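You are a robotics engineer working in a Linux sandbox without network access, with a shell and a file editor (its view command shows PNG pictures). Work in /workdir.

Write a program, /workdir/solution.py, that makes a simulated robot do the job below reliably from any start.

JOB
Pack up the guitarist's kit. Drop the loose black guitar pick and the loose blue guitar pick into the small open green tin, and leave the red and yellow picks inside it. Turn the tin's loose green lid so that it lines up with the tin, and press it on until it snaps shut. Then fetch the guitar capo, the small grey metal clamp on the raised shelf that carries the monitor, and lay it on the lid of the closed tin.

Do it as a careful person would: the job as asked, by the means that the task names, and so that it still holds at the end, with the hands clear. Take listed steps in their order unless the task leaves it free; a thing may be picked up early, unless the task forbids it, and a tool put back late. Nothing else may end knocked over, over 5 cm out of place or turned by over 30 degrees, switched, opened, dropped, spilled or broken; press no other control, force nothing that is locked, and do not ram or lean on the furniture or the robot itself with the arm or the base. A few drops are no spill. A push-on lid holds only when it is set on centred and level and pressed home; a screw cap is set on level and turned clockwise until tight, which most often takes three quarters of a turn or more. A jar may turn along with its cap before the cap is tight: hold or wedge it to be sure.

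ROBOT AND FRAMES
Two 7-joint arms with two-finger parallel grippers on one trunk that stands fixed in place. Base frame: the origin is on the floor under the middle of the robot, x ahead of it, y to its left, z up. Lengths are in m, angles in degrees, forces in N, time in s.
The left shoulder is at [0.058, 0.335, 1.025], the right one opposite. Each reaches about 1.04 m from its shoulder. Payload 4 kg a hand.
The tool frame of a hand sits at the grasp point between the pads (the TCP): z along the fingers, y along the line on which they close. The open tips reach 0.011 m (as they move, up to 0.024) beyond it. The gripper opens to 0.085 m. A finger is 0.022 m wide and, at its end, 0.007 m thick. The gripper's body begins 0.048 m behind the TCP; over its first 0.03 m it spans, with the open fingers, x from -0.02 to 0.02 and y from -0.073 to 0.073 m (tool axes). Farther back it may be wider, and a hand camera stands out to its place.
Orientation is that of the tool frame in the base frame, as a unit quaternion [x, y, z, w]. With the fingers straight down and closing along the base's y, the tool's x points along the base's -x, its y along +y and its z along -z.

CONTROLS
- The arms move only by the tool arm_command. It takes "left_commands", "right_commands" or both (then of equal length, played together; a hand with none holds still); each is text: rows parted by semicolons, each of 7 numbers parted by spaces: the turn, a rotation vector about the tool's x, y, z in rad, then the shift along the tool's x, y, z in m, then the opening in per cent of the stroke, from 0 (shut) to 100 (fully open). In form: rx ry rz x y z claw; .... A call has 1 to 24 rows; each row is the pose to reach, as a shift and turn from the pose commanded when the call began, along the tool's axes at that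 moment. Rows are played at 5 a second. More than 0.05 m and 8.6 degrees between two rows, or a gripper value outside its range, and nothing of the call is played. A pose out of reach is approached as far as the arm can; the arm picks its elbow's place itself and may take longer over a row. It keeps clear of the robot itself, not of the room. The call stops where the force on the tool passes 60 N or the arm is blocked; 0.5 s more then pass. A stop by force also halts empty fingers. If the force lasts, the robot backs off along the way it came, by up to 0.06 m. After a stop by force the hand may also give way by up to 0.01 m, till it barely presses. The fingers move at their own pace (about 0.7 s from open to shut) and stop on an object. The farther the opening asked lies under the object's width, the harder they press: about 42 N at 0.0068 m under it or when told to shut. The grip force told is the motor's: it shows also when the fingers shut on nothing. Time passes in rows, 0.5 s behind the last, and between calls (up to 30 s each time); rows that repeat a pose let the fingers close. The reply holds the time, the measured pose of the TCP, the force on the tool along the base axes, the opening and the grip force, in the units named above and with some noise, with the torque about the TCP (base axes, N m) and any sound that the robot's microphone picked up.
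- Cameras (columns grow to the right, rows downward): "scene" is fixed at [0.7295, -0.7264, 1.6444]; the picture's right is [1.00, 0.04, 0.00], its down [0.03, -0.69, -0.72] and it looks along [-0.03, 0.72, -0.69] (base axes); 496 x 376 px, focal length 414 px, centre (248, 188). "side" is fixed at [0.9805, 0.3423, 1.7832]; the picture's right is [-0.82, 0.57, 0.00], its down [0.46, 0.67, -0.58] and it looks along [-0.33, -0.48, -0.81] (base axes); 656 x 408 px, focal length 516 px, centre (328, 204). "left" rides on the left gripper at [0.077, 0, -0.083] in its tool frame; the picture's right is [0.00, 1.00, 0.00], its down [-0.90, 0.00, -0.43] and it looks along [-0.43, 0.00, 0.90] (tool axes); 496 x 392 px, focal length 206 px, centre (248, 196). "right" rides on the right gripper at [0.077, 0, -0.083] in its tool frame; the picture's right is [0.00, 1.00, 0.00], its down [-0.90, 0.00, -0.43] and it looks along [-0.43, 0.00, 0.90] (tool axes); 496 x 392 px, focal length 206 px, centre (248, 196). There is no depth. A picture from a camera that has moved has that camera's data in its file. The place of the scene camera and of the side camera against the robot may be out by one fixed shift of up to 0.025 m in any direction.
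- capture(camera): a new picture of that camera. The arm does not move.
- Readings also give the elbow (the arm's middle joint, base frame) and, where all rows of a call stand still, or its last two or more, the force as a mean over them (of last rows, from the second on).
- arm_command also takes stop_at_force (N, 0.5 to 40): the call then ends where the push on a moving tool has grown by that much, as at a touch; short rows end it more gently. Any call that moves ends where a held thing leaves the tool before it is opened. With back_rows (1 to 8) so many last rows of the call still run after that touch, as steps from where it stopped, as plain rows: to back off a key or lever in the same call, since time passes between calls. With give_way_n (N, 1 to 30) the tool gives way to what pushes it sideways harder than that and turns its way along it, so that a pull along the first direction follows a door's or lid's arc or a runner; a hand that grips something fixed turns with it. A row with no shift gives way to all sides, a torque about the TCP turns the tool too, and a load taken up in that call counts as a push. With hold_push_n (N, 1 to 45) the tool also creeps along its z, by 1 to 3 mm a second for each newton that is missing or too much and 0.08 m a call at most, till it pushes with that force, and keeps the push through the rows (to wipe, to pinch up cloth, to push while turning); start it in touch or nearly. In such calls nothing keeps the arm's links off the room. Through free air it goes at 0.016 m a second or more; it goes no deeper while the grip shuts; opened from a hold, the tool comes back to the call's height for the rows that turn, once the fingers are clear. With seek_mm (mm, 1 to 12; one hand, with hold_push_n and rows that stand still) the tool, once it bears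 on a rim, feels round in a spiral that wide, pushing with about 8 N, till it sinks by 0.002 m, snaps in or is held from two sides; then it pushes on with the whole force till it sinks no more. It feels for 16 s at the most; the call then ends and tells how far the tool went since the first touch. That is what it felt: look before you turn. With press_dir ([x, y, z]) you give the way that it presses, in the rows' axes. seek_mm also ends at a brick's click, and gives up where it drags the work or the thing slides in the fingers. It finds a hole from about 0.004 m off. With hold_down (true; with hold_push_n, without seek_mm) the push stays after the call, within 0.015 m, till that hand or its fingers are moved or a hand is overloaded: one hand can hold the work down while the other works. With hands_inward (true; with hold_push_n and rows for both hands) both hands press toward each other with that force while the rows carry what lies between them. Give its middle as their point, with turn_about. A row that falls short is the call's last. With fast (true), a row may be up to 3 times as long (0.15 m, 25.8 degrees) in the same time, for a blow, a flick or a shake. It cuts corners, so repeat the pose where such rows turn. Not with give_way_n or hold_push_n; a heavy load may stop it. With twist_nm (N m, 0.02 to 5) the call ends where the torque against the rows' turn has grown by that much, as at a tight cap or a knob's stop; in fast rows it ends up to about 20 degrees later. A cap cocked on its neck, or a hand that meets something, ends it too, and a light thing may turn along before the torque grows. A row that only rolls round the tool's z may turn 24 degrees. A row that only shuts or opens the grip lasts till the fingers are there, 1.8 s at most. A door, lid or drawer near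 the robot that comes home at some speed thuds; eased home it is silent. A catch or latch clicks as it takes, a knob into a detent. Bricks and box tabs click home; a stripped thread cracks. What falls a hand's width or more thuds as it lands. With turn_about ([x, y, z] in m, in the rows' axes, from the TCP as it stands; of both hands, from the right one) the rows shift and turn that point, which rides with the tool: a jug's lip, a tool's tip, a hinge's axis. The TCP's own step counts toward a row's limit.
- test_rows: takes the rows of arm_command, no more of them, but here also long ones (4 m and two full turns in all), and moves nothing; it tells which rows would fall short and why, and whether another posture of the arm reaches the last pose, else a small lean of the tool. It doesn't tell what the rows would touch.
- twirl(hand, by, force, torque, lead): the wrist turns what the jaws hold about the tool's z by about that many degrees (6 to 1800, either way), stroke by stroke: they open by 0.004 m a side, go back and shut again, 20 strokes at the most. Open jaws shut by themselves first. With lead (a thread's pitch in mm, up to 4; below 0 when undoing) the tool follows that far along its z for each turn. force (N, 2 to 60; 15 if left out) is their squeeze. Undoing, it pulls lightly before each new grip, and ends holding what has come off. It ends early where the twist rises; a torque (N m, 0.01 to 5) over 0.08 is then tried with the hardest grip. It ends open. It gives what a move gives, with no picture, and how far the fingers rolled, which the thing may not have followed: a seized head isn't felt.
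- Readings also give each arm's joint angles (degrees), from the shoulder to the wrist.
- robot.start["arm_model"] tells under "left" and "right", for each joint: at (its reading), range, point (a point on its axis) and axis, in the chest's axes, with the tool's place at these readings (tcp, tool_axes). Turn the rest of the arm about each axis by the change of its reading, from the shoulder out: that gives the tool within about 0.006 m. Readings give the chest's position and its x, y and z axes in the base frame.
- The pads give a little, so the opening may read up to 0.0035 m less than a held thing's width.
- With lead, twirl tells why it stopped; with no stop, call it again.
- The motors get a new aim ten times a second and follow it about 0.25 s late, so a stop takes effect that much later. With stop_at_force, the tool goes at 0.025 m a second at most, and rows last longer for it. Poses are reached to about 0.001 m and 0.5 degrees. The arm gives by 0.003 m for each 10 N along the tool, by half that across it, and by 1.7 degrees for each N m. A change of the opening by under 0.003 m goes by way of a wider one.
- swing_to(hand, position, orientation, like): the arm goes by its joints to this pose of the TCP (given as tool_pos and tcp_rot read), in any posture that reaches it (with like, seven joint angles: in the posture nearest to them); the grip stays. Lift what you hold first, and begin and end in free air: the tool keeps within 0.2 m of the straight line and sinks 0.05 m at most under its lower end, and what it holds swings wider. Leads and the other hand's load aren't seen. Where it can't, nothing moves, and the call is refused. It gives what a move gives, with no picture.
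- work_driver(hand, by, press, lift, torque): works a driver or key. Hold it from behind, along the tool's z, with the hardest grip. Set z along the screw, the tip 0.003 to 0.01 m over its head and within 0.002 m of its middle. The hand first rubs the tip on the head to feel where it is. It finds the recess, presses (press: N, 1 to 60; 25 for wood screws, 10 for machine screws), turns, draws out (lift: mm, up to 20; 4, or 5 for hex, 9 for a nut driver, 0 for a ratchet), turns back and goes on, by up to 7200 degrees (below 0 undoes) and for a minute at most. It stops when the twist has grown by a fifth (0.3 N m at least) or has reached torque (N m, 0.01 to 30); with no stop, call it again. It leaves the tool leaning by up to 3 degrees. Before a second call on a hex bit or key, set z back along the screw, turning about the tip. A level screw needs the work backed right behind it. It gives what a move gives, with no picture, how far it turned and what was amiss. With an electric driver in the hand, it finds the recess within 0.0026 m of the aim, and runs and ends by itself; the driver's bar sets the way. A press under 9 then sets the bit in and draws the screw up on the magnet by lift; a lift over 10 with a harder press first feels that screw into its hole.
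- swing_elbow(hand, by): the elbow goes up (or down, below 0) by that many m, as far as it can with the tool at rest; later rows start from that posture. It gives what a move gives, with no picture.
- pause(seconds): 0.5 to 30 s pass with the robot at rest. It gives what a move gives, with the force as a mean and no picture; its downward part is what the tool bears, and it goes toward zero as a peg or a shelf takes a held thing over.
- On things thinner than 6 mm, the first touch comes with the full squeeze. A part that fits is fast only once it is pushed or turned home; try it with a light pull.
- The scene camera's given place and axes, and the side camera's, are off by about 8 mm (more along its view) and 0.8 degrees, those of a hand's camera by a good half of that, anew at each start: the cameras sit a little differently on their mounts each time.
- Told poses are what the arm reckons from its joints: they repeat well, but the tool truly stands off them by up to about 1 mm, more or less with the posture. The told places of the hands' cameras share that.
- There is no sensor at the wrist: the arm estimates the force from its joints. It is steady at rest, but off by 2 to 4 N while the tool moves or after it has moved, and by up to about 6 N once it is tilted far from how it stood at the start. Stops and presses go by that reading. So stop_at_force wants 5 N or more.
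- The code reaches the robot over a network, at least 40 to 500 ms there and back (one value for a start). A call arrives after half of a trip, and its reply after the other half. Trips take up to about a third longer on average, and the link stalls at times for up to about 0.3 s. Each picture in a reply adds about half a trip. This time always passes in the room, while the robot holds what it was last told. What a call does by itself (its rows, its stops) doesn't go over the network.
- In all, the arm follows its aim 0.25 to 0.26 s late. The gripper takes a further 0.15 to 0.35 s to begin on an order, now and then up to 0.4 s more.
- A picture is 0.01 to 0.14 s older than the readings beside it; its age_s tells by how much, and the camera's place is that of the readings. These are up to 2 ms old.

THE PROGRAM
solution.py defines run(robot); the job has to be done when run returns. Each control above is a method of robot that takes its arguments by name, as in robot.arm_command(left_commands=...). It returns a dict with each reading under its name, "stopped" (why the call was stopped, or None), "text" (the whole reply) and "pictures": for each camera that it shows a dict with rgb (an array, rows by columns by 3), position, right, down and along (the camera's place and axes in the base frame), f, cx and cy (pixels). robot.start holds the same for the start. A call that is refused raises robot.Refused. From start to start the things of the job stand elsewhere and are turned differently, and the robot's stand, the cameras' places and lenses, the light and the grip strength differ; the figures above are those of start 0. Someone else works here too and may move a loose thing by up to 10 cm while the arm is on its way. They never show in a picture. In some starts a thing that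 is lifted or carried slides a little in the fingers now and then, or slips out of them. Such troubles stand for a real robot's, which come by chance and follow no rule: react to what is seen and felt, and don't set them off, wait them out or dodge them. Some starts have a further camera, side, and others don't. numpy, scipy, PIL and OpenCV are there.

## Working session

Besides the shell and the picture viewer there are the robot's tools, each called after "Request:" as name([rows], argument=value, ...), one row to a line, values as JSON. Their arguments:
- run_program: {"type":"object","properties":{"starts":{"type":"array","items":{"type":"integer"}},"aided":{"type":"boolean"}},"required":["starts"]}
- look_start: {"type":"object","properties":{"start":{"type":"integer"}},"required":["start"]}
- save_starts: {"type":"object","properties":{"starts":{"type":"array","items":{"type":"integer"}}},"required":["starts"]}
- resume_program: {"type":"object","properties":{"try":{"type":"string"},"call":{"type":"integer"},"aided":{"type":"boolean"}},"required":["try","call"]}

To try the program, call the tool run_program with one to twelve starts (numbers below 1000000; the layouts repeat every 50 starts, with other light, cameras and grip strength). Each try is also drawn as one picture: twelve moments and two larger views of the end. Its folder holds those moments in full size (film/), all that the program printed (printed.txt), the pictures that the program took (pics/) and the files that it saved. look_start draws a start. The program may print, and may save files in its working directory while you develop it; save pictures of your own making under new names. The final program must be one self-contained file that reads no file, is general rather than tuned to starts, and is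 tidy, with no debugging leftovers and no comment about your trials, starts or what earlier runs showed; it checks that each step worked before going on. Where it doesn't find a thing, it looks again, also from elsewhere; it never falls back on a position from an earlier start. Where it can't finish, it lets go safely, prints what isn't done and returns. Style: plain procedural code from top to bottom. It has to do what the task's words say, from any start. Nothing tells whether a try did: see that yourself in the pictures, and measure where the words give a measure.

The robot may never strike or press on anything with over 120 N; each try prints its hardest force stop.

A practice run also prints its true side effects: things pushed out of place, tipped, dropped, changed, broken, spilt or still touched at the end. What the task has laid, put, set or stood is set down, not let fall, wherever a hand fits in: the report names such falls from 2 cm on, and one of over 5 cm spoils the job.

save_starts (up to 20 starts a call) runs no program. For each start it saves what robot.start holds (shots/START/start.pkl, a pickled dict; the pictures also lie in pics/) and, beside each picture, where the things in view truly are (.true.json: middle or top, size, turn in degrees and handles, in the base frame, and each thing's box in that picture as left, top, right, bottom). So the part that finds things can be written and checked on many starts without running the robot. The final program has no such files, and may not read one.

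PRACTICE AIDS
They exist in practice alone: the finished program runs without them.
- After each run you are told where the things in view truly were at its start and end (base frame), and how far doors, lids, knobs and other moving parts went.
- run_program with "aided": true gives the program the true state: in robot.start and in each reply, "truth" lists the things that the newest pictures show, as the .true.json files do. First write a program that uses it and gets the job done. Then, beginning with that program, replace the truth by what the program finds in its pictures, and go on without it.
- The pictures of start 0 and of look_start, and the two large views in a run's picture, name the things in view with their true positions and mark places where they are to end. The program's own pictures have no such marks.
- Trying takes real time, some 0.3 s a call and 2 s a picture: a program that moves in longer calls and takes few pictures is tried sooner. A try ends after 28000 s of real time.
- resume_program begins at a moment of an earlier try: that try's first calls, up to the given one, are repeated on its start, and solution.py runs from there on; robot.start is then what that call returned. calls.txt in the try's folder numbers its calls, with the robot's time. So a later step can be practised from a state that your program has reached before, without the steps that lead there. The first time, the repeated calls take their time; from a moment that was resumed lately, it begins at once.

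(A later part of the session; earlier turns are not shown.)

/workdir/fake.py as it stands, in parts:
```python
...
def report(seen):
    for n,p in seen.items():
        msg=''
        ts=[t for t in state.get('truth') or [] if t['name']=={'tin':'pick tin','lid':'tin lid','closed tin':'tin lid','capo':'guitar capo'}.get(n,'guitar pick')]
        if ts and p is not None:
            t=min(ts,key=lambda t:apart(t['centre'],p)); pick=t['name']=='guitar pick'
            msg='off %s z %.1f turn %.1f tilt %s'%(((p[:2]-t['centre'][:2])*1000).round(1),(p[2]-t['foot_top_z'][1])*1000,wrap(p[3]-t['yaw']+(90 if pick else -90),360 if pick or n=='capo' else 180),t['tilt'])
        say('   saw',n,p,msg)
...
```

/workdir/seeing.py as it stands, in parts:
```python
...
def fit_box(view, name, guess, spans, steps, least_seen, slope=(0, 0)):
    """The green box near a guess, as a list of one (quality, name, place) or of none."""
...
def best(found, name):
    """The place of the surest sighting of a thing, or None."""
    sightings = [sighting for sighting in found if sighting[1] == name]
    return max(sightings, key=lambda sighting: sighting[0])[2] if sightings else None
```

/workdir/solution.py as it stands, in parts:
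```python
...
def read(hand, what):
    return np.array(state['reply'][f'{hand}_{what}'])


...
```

```bash
cd /workdir && sed -n 930,1436p solution.py
```

```text
                break
        else:
            return let_go_inside
    return False


# ---------------------------------------------------------------- lid

def lid_pose(place, toward, lean):
    """TCP and heading for jaws that span the width of a lid lying at this place."""
    az = facing(place, toward)
    back = min(0.008, 0.003 / np.tan(np.radians(lean)) - 0.003 * np.tan(np.radians(lean)))
    return place[:3] - (LID[2] - 0.001) * UP - back * unit(az) - toe(az, lean, LID[1]), az


def seat(tin):
    """The lid's place on a closed tin."""
    return np.array([tin[0], tin[1], CLOSED_TOP, tin[3]])


def plan_lid(tin):
    """The hand, the headings at the lid and at a tin standing here, and the lean with which both are reached."""
    lid, options = state['places']['lid'], []
    for hand, lean, flip, tin_flip in itertools.product(SHOULDER, range(12, 53, 5), (0, 180), (0, 180)):
        pos, az = lid_pose(lid, lid[3] + flip, lean)
        end, end_az = lid_pose(seat(tin), tin[3] + tin_flip, lean)
        if reachable(hand, pos + 0.035 * UP, az, lean) and reachable(hand, end + [0.007, 0, 0.02], end_az, lean):
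            cost = (crowding(pos, az, lean, 0.078, 'lid') + lean / 30
                    + max(0, 0.015 - clearance(end, end_az, lean, 0.078, FURNITURE)) * 200
                    + (abs(wrap(az - bearing(hand, pos))) + abs(wrap(end_az - bearing(hand, end)))) / 200)
            options.append((cost, hand, az, end_az, lean))
    return min(options)[1:] if options else None


def inspect(hand, name, pos, az, lean):
    """Looks at a box from a pose close to it, or else from farther off; tells whether it is where it was expected."""
    expected = state['places'][name]
    travel(hand, pos, az, lean, FULL_GAP)
    view = look(hand)
    if name in note([view]) or refit(view, name):
        return not moved(state['places'][name], expected, 180)
    if not search(name) or moved(state['places'][name], expected, 180):
        return False
    travel(hand, pos, az, lean, FULL_GAP)
    return True


def wall_pose(tin, side, flip, lean):
    """TCP and heading for jaws astride the end wall that lies on this side of the tin."""
    side = facing(tin, side)
    return tin[:3] + (TIN[0] / 2 - 0.001) * unit(side) - 0.009 * UP - toe(side + flip, lean, 0), side + flip


def turned(tin, turn):
    return tin + [-abs(turn) * PULL, 0, 0, turn]


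def plan_turning():
    """The least turn that brings the tin's long axis within reach, and the grip on an end wall for it."""
    tin, options = state['places']['tin'], []
    for turn in (sign * size for size in range(7, 23, 3) for sign in (1, -1)):
        if abs(state['turned'] + turn) > 23 or not plan_lid(turned(tin, turn - np.copysign(4, turn))):
            continue
        goal = turned(tin, turn)
        in_the_way = sum(max(0, 0.003 + overlap(goal, TIN, *box))
                         for box in state['keyboard'] + [(state['places']['lid'], LID)])
        for hand, side, flip, lean in itertools.product(SHOULDER, (tin[3], tin[3] + 180), (90, -90), range(20, 56, 5)):
            pos, az = wall_pose(tin, side, flip, lean)
            if reachable(hand, pos + 0.04 * UP, az, lean) and reachable(hand, *wall_pose(goal, side, flip, lean), lean):
                cost = abs(turn) / 10 + lean / 60 + 100 * in_the_way + crowding(pos, az, lean, 0.02, 'tin')
                options.append((cost, turn, hand, side, flip, lean))
    return min(options)[1:] if options else None


def turn_tin(turn, hand, side, flip, lean):
    """Slides the tin round on the desk by its wall."""
    pos, az = wall_pose(state['places']['tin'], side, flip, lean)
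    if not inspect(hand, 'tin', pos + 0.04 * UP, az, lean):
        return
    tin = state['places']['tin']
    pos, az = wall_pose(tin, side, flip, lean)
    pos = aim(hand, pos)
    move(hand, pos + 0.03 * UP, az, gap=0.02, hold=2)
    if feel_down(hand, pos) < 0.004:
        move(hand, gap=0, hold=2)
        move(hand, *wall_pose(turned(tin, turn), side, flip, lean), step=0.003, stop_at_force=10)
        move(hand, gap=0.016, hold=2)
    rise(hand, 0.04)
    inspect(hand, 'tin', state[hand]['pos'], state[hand]['az'], lean)
    state['turned'] += wrap(state['places'].get('tin', tin)[3] - tin[3], 180)


def holds_lid(hand):
    """Whether the jaws grip the lid; the tin is narrower."""
    return read(hand, 'finger_force') > 3 and read(hand, 'finger_gap') > 0.0635


def lies_flat(lid):
    return lid[2] < DESK + LID[2] + 0.004 and not on_tin(lid)


def lid_grip(lid, tin, az):
    """Where to grip a lid, and the roll of the jaws. A lid that leans on the tin needs them low or aslant."""
    if lies_flat(lid) or apart(lid, tin) < 0.03:
        return lid, 0
    ahead, left = min((rim(tin, TIN) - lid[:2]) @ level_axes(az).T / LID[:2], key=np.linalg.norm)
    if abs(left) > abs(ahead):
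        return np.array([lid[0], lid[1], DESK + 0.021, lid[3]]), np.copysign(18, left)
    lower = min(0.008, lid[2] - DESK - LID[2])
    return lid + [*(0.015 * unit(facing(lid, heading_to(tin, lid))) - lower * UP), 0], 0


def take_lid(hand, az, lean):
    """Grips the lid across its width and lifts it; tells whether the hand holds it."""
    lid, roll = lid_grip(state['places']['lid'], state['places']['tin'], facing(state['places']['lid'], az))
    pos, az = lid_pose(lid, az, lean)
    roll = next((share * roll for share in (1, 0.7, 0.4) if reachable(hand, pos, az, lean, share * roll)), 0)
    level = pos[2] + CLOSED_TOP + 0.02 - lid[2]
    pos = aim(hand, lid[:3] + frame(az, lean, roll) @ frame(az, lean).T @ (pos - lid[:3]))
    move(hand, pos + 0.015 * UP, az, gap=0.078 if lies_flat(lid) else FULL_GAP, roll=roll, stop_at_force=8)
    if lies_flat(lid) and not touch_desk(hand, at_height(pos, DESK - toe(az, lean, 0.078)[2])):
        return False
    if feel_down(hand, pos, roll=roll) > 0.005:
        return False
    move(hand, gap=0.055, roll=roll, hold=2)
    return holds_lid(hand) and carry(hand, at_height(state[hand]['pos'], level), az, lean, holds_lid, 0.01)


def held_lid(hand, view):
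    """The place of the lid in the fingers, or None."""
    az, lean = state[hand]['az'], state[hand]['lean']
    guess = [*(tcp(hand) - lid_pose(np.array([0, 0, 0, az]), az, lean)[0]), az]
    lid = best(fit_box(view, 'lid', guess, (0.014, 0.014, 0.008, 4), (0.002, 0.002, 0.002, 2), 0.5), 'lid')
    return lid


def bring_lid(hand, tin, az, lean):
    """Brings the held lid to just short of the tin; returns the lid's place if the tin is still there, else None."""
    pos, az = lid_pose(seat(tin), az, lean)
    if not carry_over_desk(hand, *stand_off(hand, pos + 0.02 * UP, az, lean, 0.1), lean, holds_lid, state['keyboard']):
        return None
    view = look(hand)
    lid = held_lid(hand, view)
    if lid is None:
        return None
    hide(view, to_pixels(view, rectangle(LID), lid[None]))
    if fit_box(view, 'tin', tin, (0.003, 0.003, 0, 2), (0.0015, 0.0015, 1, 1), 0.35):
        return lid
    seen = 'tin' in note([view]) or refit(view, 'tin')
    return lid if seen and not moved(state['places']['tin'], tin, 180) else None


def seat_lid(hand, lid, tin):
    """Puts the held lid on: tipped, it hooks a corner over the tin's, draws the tin into line and comes level."""
    arm = state[hand]
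    az = facing(tin, arm['az'])
    lining_up = Rotation.from_rotvec(np.radians(wrap(tin[3] - lid[3], 180)) * UP)
    grip, axes = lining_up.apply(arm['pos'] - lid[:3]), lining_up.as_matrix() @ arm['axes']
    ahead, across = unit(az), unit(az + np.copysign(90, wrap(bearing(hand, tin) - az)))
    corner = -LID[0] / 2 * ahead - LID[1] / 2 * across - LID[2] * UP
    slope = np.cross(ahead / LID[0] + across / LID[1], UP) * 0.008
    poses = []
    for shift, up, tipped in HOOKING:
        tip = Rotation.from_rotvec(tipped * slope)
        point = at_height(tin[:3] + corner, tin[2]) + (shift * (ahead + across) + up * UP) / 1000
        poses.append((point + tip.apply(grip - corner), tip.as_matrix() @ axes))
    if not carry(hand, poses[0][0], az, arm['lean'], holds_lid, 0.02):
        return False
    play(hand, poses, stop_at_force=9)
    feel_down(hand, at_height(arm['pos'], CLOSED_TOP - 0.002 + grip[2]))
    state['places']['tin'] = tin + [*(HOOKING[-1][0] - 1) * (ahead + across) / 1000, 0]
    return holds_lid(hand)


def let_go(hand):
    move(hand, gap=min(FULL_GAP, read(hand, 'finger_gap') + 0.016), hold=2)
    lift_clear(hand, DESK + 0.07)


def free_spot(hand):
    """The nearest point at the hand's height that lies over a free part of the desk."""
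    arm = state[hand]
    boxes = [place for name, place in state['places'].items() if name not in state['loose']]
    spots = [spot for spot in desk_grid(arm['pos'][2])
             if free_desk(spot) and all(apart(spot, box) > 0.125 for box in boxes)
             and reachable(hand, spot, arm['az'], arm['lean'])]
    return min(spots, key=lambda spot: apart(spot, arm['pos']), default=arm['pos'])


def set_aside(hand, holds):
    """Lays what the hand still holds on the nearest free part of the desk, and lifts the hand away."""
    if holds(hand):
        carry(hand, free_spot(hand), None, None, holds)
    if holds(hand):
        feel_down(hand, at_height(state[hand]['pos'], DESK))
    let_go(hand)


def touch_lid(hand, lid):
    """Sets the shut fingertips on the middle of the lid."""
    az, lean = state[hand]['az'], state[hand]['lean']
    pos = lid[:3] - toe(az, lean, 0)
    move(hand, gap=0, hold=2)
    move(hand, aim(hand, pos) + 0.012 * UP, az, lean, stop_at_force=8)
    feel_down(hand, at_height(state[hand]['pos'], pos[2] - 0.002))


def slide_lid(hand):
    """Draws a lid that lies too close to the tin to be gripped over to a free spot."""
    rise(hand, 0.015)
    touch_lid(hand, state['places'].pop('lid'))
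    move(hand, free_spot(hand) - 0.0015 * UP, step=0.006)
    rise(hand, 0.05)


def press_lid(hand):
    """Presses the seated lid home."""
    touch_lid(hand, seat(state['places']['tin']))
    for push in (25, 38):
        if not state['snapped']:
            move(hand, hold=7, hold_push_n=push, press_dir=(state[hand]['axes'].T @ -UP).tolist())
    # A push leaves the commanded pose deeper than the measured one, by an amount that only shows in free air.
    rise(hand, 0.05, hold=2)
    adopt(hand, *tool_pose(hand))


def put_lid_on(hand, lid_az, tin_az, lean):
    """One go at closing the tin. A lid on the tin or hard by it is only brought to a free part of the desk."""
    flat = lies_flat(state['places']['lid'])
    pos, az = lid_pose(seat(state['places']['tin']), tin_az, lean)
    # Measured from the pose in which the lid will go on, the camera's errors cancel.
    if flat and not inspect(hand, 'tin', pos + 0.018 * UP, az, lean):
        return
    pos, az = lid_pose(state['places']['lid'], lid_az, lean)
    if not inspect(hand, 'lid', pos + 0.035 * UP, az, lean):
        return
    lid, tin = state['places']['lid'], state['places']['tin']
    state['lid_handled'] = True
    if lies_flat(lid) and clearance(*lid_pose(lid, lid_az, lean), lean, 0.078, [(tin, TIN)]) < 0.001:
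        slide_lid(hand)
    else:
        lid = bring_lid(hand, tin, tin_az, lean) if take_lid(hand, lid_az, lean) and flat else None
        if lid is not None and seat_lid(hand, lid, tin):
            move(hand, gap=0.078, hold=2)
            rise(hand, 0.03)
            if not state['snapped']:
                press_lid(hand)
        else:
            set_aside(hand, holds_lid)
    if not state['snapped']:
        state['places']['lid'] = state[hand]['pos']
        search('lid')


def close_tin():
    """Puts the lid on the tin and presses it home; tells whether it snapped and is seen shut."""
    state['snapped'] = False
    for _ in range(16):
        if not (known('lid') and known('tin')):
            return False
        plan = plan_lid(state['places']['tin'])
        if plan is None:
            turning = plan_turning()
            if turning is None:
                return False
            turn_tin(*turning)
            continue
        put_lid_on(*plan)
        if state['snapped']:
            hand, _, az, lean = plan
            state.update(cover='closed tin', places={'closed tin': seat(state['places']['tin'])})
            pos, az = lid_pose(state['places']['closed tin'], az, lean)
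            inspect(hand, 'closed tin', pos + 0.03 * UP, az, lean)
            return 'closed tin' in state['places']
    return False


# ---------------------------------------------------------------- capo

def capo_pose(capo, flip, lean):
    """TCP and heading for jaws that span the length of the capo's bar or, a quarter turn on, the capo's width."""
    az = capo[3] + flip
    middle, span = (-CAPO_MIDDLE, BAR[0]) if flip % 180 == 0 else (-0.0025, CAPO_WIDTH)
    pos = capo[:3] - (BAR[2] - 0.002) * UP + middle * unit(capo[3]) - toe(az, lean, span)
    while min(clearance(pos, az, lean, gap, state['keyboard']) for gap in (span, FULL_GAP)) < 0.002:
        pos = pos + 0.001 * UP
    return pos, az


def holds_capo(hand):
    return read(hand, 'finger_force') > 3 and read(hand, 'finger_gap') > 0.035


def capo_on(lid, heading):
    return np.array([lid[0], lid[1], CLOSED_TOP + BAR[2], heading])


def plan_laying(hand, flip, lean):
    """Cost and heading at which this grip lays the capo on the lid, lengthwise if reach allows; or None."""
    lid, options = state['places']['closed tin'], []
    for heading in range(-180, 180, 10):
        pos, az = capo_pose(capo_on(lid, heading), flip, lean)
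        if reachable(hand, pos + 0.035 * UP, az, lean):
            cost = abs(wrap(heading + 90 - lid[3], 180)) / 100 + (wrap(az - bearing(hand, pos)) / 50) ** 2
            options.append((cost + max(0, 0.015 - clearance(pos, az, lean, FULL_GAP, FURNITURE)) * 200, heading))
    return min(options) if options else None


def turns_over(flip, lean):
    return flip % 180 == 90 and lean == TURNING_OVER[0]


def plan_capo(capo, misses):
    """The hand, side and lean with which the capo can be lifted and laid on the lid; grips that missed cost more."""
    options = []
    leans = (55, 62) if capo[2] > SHELF else (20, 30, 40, 50, 58)
    for hand, flip, lean in itertools.product(SHOULDER, (0, 90, 180, 270), leans):
        pos, az = capo_pose(capo, flip, lean)
        laying = reachable(hand, pos + 0.03 * UP, az, lean) and plan_laying(hand, flip, lean)
        if laying:
            cost = (crowding(pos, az, lean, FULL_GAP, None) + abs(wrap(az - bearing(hand, pos))) / 120 + laying[0] / 3
                    + (lean > 55) + 1.5 * misses.count(flip) + 4 * (not capo[4] and not turns_over(flip, lean)))
            options.append((cost, hand, flip, lean))
    return min(options)[1:] if options else None


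def capo_on_shelf(view):
    return best(find_capo(view, SHELF + BAR[2], SHELF_AREA), 'capo')


def capo_below(view, area):
    """The place of a capo that lies on the closed tin or, within an area, on the desk or the keyboard; or None."""
    found = find_capo(view, CLOSED_TOP + BAR[2], around(state['places']['closed tin'], 0.04))
    found += find_capo(view, DESK + BAR[2], area)
    found += [sighting for sighting in find_capo(view, KEYS + BAR[2], area) if on_keys(sighting[2], 0.01)]
    return best([sighting for sighting in found
                 if sum(apart(sighting[2], place) < 0.015 for place in state['no_capo']) < 2], 'capo')


def capo_near(view, expected):
    """The capo's place in a close view, or None. Where it is expected a dim sighting will do, except on the keys."""
    capo = capo_on_shelf(view) if expected[2] > SHELF else capo_below(view, around(expected, 0.12))
    if capo is not None or on_keys(expected, 0.01):
        return capo
    dim = find_capo(view, expected[2], around(expected, 0.07), 1.25)
    return best([sighting for sighting in dim if apart(sighting[2], expected) < 0.012], 'capo')


def search_capo(near):
    """Looks for the capo round a point: on the shelf if the point is that high, then on the desk."""
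    if near[2] > SHELF:
        for x, y in SHELF_LOOKOUTS:
            travel('right', np.array([x, y, SHELF + 0.085]), 0, 55, FULL_GAP)
            capo = capo_on_shelf(look('right'))
            if capo is not None:
                return capo
    for view in lookouts(near):
        capo = capo_below(view, WHOLE_DESK)
        if capo is not None:
            return capo
    return None


def take_capo(capo, plan, misses):
    """Grips the capo and lifts it. Returns the place at which it was last seen, or None, and whether it is held."""
    hand, flip, lean = plan
    pos, az = capo_pose(capo, flip, lean)
    travel(hand, pos + 0.03 * UP - 0.015 * unit(az), az, lean, FULL_GAP)
    seen = capo_near(look(hand), capo)
    if seen is None:
        state['no_capo'].append(capo)
    elif moved(seen, capo, 360):
        return seen, False
    else:
        pos, az = capo_pose(seen, flip, lean)
        pos = aim(hand, pos)
        move(hand, pos + 0.022 * UP, az, stop_at_force=8)
        if feel_down(hand, pos) < 0.006:
            move(hand, gap=0.055 if flip % 180 == 0 else 0.03, hold=2)
            if carry(hand, state[hand]['pos'] + 0.012 * UP, az, lean, holds_capo, 0.005):
                return seen, True
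        move(hand, gap=FULL_GAP, hold=2)
        rise(hand, 0.025)
    misses.append(flip)
    return seen, False


def look_past_capo(hand, flip):
    """A view with the held capo left out."""
    view, heading = look(hand), state[hand]['az'] - flip
    held = [*(tcp(hand) - capo_pose(np.array([0, 0, 0, heading]), flip, state[hand]['lean'])[0]), heading]
    hide(view, to_pixels(view, 1.1 * capo_outline(True), [held]))
    return view


def bring_capo(hand, flip, lean):
    """Carries the held capo to the closed tin and lowers it onto the lid; tells whether it rests there."""
    arm = state[hand]
    level = capo_pose(capo_on((0, 0), 0), flip, lean)[0][2] + 0.028
    if arm['pos'][2] > SHELF and not carry(hand, np.array([0.84, *arm['pos'][1:]]), 0, lean, holds_capo):
        return False
    if not carry(hand, at_height(arm['pos'], level), None, lean, holds_capo):
        return False
    for _ in range(4):
        expected, laying = state['places']['closed tin'], plan_laying(hand, flip, lean)
        if laying is None:
            return False
        pos, az = capo_pose(capo_on(expected, laying[1]), flip, lean)
        for distance in (0.11, 0.17):
            spot, heading = stand_off(hand, at_height(pos, level), az, lean, distance)
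            if not carry_over_desk(hand, spot, heading, lean, holds_capo, state['keyboard']):
                return False
            view = look_past_capo(hand, flip)
            if 'closed tin' in note([view]) or refit(view, 'closed tin'):
                break
        else:
            return False
        if apart(state['places']['closed tin'], expected) < 0.012:
            pos = pos + at_height(state['places']['closed tin'] - expected, 0)
            if not carry(hand, at_height(pos, level), az, lean, holds_capo):
                return False
            # A drooping capo touches early and is levelled by the next push.
            for _ in range(3):
                if feel_down(hand, pos - 0.006 * UP) < 0.01:
                    break
            return holds_capo(hand)
    return False


def turn_over(hand, flip, lean):
    """Takes the overturned capo to where there is room and, if the grip allows, tips it right side up."""
    arm, options = state[hand], []
    for spot, az in itertools.product(desk_grid(DESK + 0.085), range(-120, 121, 30)):
        room = spot[0] > 0.59 and not on_keys(spot, 0.09) and apart(spot, state['places']['closed tin']) > 0.15
        if room and all(reachable(hand, spot, az, each) for each in (lean, *TURNING_OVER)):
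            cost = sum(crowding(spot - 0.04 * UP, az, each, FULL_GAP, None) for each in TURNING_OVER)
            options.append((cost + apart(spot, arm['pos']) + abs(abs(az - bearing(hand, spot)) - 80) / 100, spot, az))
    if options:
        _, spot, az = min(options, key=lambda option: option[0])
        last_lean = TURNING_OVER[1] if turns_over(flip, lean) else lean
        way = (at_height(arm['pos'], spot[2]), None, lean), (spot, az, lean), (spot, az, last_lean)
        if all(carry(hand, *pose, holds_capo) for pose in way):
            feel_down(hand, at_height(spot, DESK + 0.01))
            move(hand, gap=FULL_GAP, hold=2)


def lay_capo():
    """Fetches the capo and lays it on the lid; tells whether it is seen lying there."""
    capo, misses = search_capo(np.array([0.9, -0.3, SHELF + BAR[2]])), []
    for _ in range(16):
        plan = None if capo is None else plan_capo(capo, misses)
        if plan is None:
            return False
        hand = plan[0]
        capo, held = take_capo(capo, plan, misses)
        laid = held and capo[4] and bring_capo(*plan)
        if laid:
            let_go(hand)
            capo = capo_near(look(hand), capo_on(state['places']['closed tin'], 0))
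        elif held:
            if not capo[4]:
                turn_over(*plan)
            tin_missed = capo[4] and holds_capo(hand)
            set_aside(hand, holds_capo)
            capo = search_capo(tcp(hand))
            if tin_missed and not search('closed tin'):
                return False
        if capo is None:
            capo = search_capo(tcp(hand))
        lid = state['places']['closed tin']
        if laid and capo is not None and capo[4] and capo[2] > CLOSED_TOP and apart(capo, lid) < 0.016:
            return True
    return False


# ---------------------------------------------------------------- the job

def pack(todo):
    """Takes the steps in their order, and strikes each off the list once it is seen to be done."""
    survey()
    for name in ('black', 'blue'):
        if stow_pick(name):
            state['loose'].remove(name)
            state['places'].pop(name, None)
            todo.remove(f'{name} pick into the tin')
    if not state['loose'] and close_tin():
        todo.remove('lid pressed on')
        if lay_capo():
            todo.remove('capo on the lid')


def run(robot):
    state.update(robot=robot, reply=robot.start, places={}, keyboard=[], loose=['black', 'blue'],
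                 cover='lid', lid_handled=False, snapped=False, turned=0, no_capo=[])
    for hand in SHOULDER:
        state[hand] = {'gap': FULL_GAP, 'parked': False, 'too_high': 0.0}
        adopt(hand, *tool_pose(hand))
    todo = ['black pick into the tin', 'blue pick into the tin', 'lid pressed on', 'capo on the lid']
    try:
        pack(todo)
    except robot.Refused as refusal:
        print('The robot refused a call:', refusal)
        for hand in filter(holds_pick, SHOULDER):
            set_aside(hand, holds_pick)
    for hand in SHOULDER:
        park(hand)
    print('Not done: ' + ', '.join(todo) if todo else 'Done.')
```

```bash
cd /workdir && cat build.sh && grep -n -A6 'def held_lid' job.py && tail -c 300 motion.py | cat -A | tail -4 && head -3 seeing.py | cat -A && head -3 job.py | cat -A && tail -3 seeing.py | cat -A
```

```text
#!/bin/sh
cd /workdir
if [ "$1" = final ]; then cat motion.py seeing.py job.py | grep -v '#DEBUG$' | sed 's/#FINAL //' > solution.py
else cat motion.py fake.py seeing.py job.py > solution.py; fi
python3 -m py_compile solution.py && wc -l solution.py
361:def held_lid(hand, view):
362-    """The place of the lid in the fingers, or None."""
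363-    az, lean = state[hand]['az'], state[hand]['lean']
364-    guess = [*(tcp(hand) - lid_pose(np.array([0, 0, 0, az]), az, lean)[0]), az]
365-    lid = best(fit_box(view, 'lid', guess, (0.014, 0.014, 0.008, 4), (0.002, 0.002, 0.002, 2), 0.5), 'lid')
366-    report({'lid': lid})#DEBUG
367-    return lid
        cost = (abs(aside) / 100 + 3 * apart(spot, state[hand]['pos'])$
                + 40 * max(0, 0.55 - spot[0]) + 3 * on_keys(spot, 0.03))$
        options.append((cost + 5 * (not reachable(hand, spot, heading, lean)), spot, heading))$
    return min(options, key=lambda option: option[0])[1:]$
$
# ---------------------------------------------------------------- pictures$
$
$
# ---------------------------------------------------------------- looking$
$
    """The place of the surest sighting of a thing, or None."""$
    sightings = [sighting for sighting in found if sighting[1] == name]$
    return max(sightings, key=lambda sighting: sighting[0])[2] if sightings else None$
```

```bash
cd /workdir && python3 - <<'E'
s=open('job.py').read()
s=s.replace("""    lid = best(fit_box(view, 'lid', guess, (0.014, 0.014, 0.008, 4), (0.002, 0.002, 0.002, 2), 0.5), 'lid')
    report({'lid': lid})#DEBUG
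    return lid
""","""    return best(fit_box(view, 'lid', guess, (0.014, 0.014, 0.008, 4), (0.002, 0.002, 0.002, 2), 0.5), 'lid')
""")
open('job.py','w').write('\n'+s)
s=open('seeing.py').read()
open('seeing.py','w').write('\n'+s)
E
./build.sh final; awk 'length>120' solution.py; grep -n -B3 '^# -----' solution.py | grep -v '^--$' | head -50; python3 -m pyflakes solution.py 2>&1 | head; cp solution.py solution_final_a.py
```

```text
1437 solution.py
57-state = {}
58-
59-
60:# ---------------------------------------------------------------- geometry
188-    return (place[0] - reach, place[0] + reach), (place[1] - reach, place[1] + reach)
189-
190-
191:# ---------------------------------------------------------------- arms
352-    return min(options, key=lambda option: option[0])[1:]
353-
354-
355:# ---------------------------------------------------------------- pictures
485-    return view
486-
487-
488:# ---------------------------------------------------------------- finding things
708-    return max(sightings, key=lambda sighting: sighting[0])[2] if sightings else None
709-
710-
711:# ---------------------------------------------------------------- looking
801-    return bool(found)
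802-
803-
804:# ---------------------------------------------------------------- picks
935-    return False
936-
937-
938:# ---------------------------------------------------------------- lid
1205-    return False
1206-
1207-
1208:# ---------------------------------------------------------------- capo
1403-    return False
1404-
1405-
1406:# ---------------------------------------------------------------- the job
python3.13: No module named pyflakes
```

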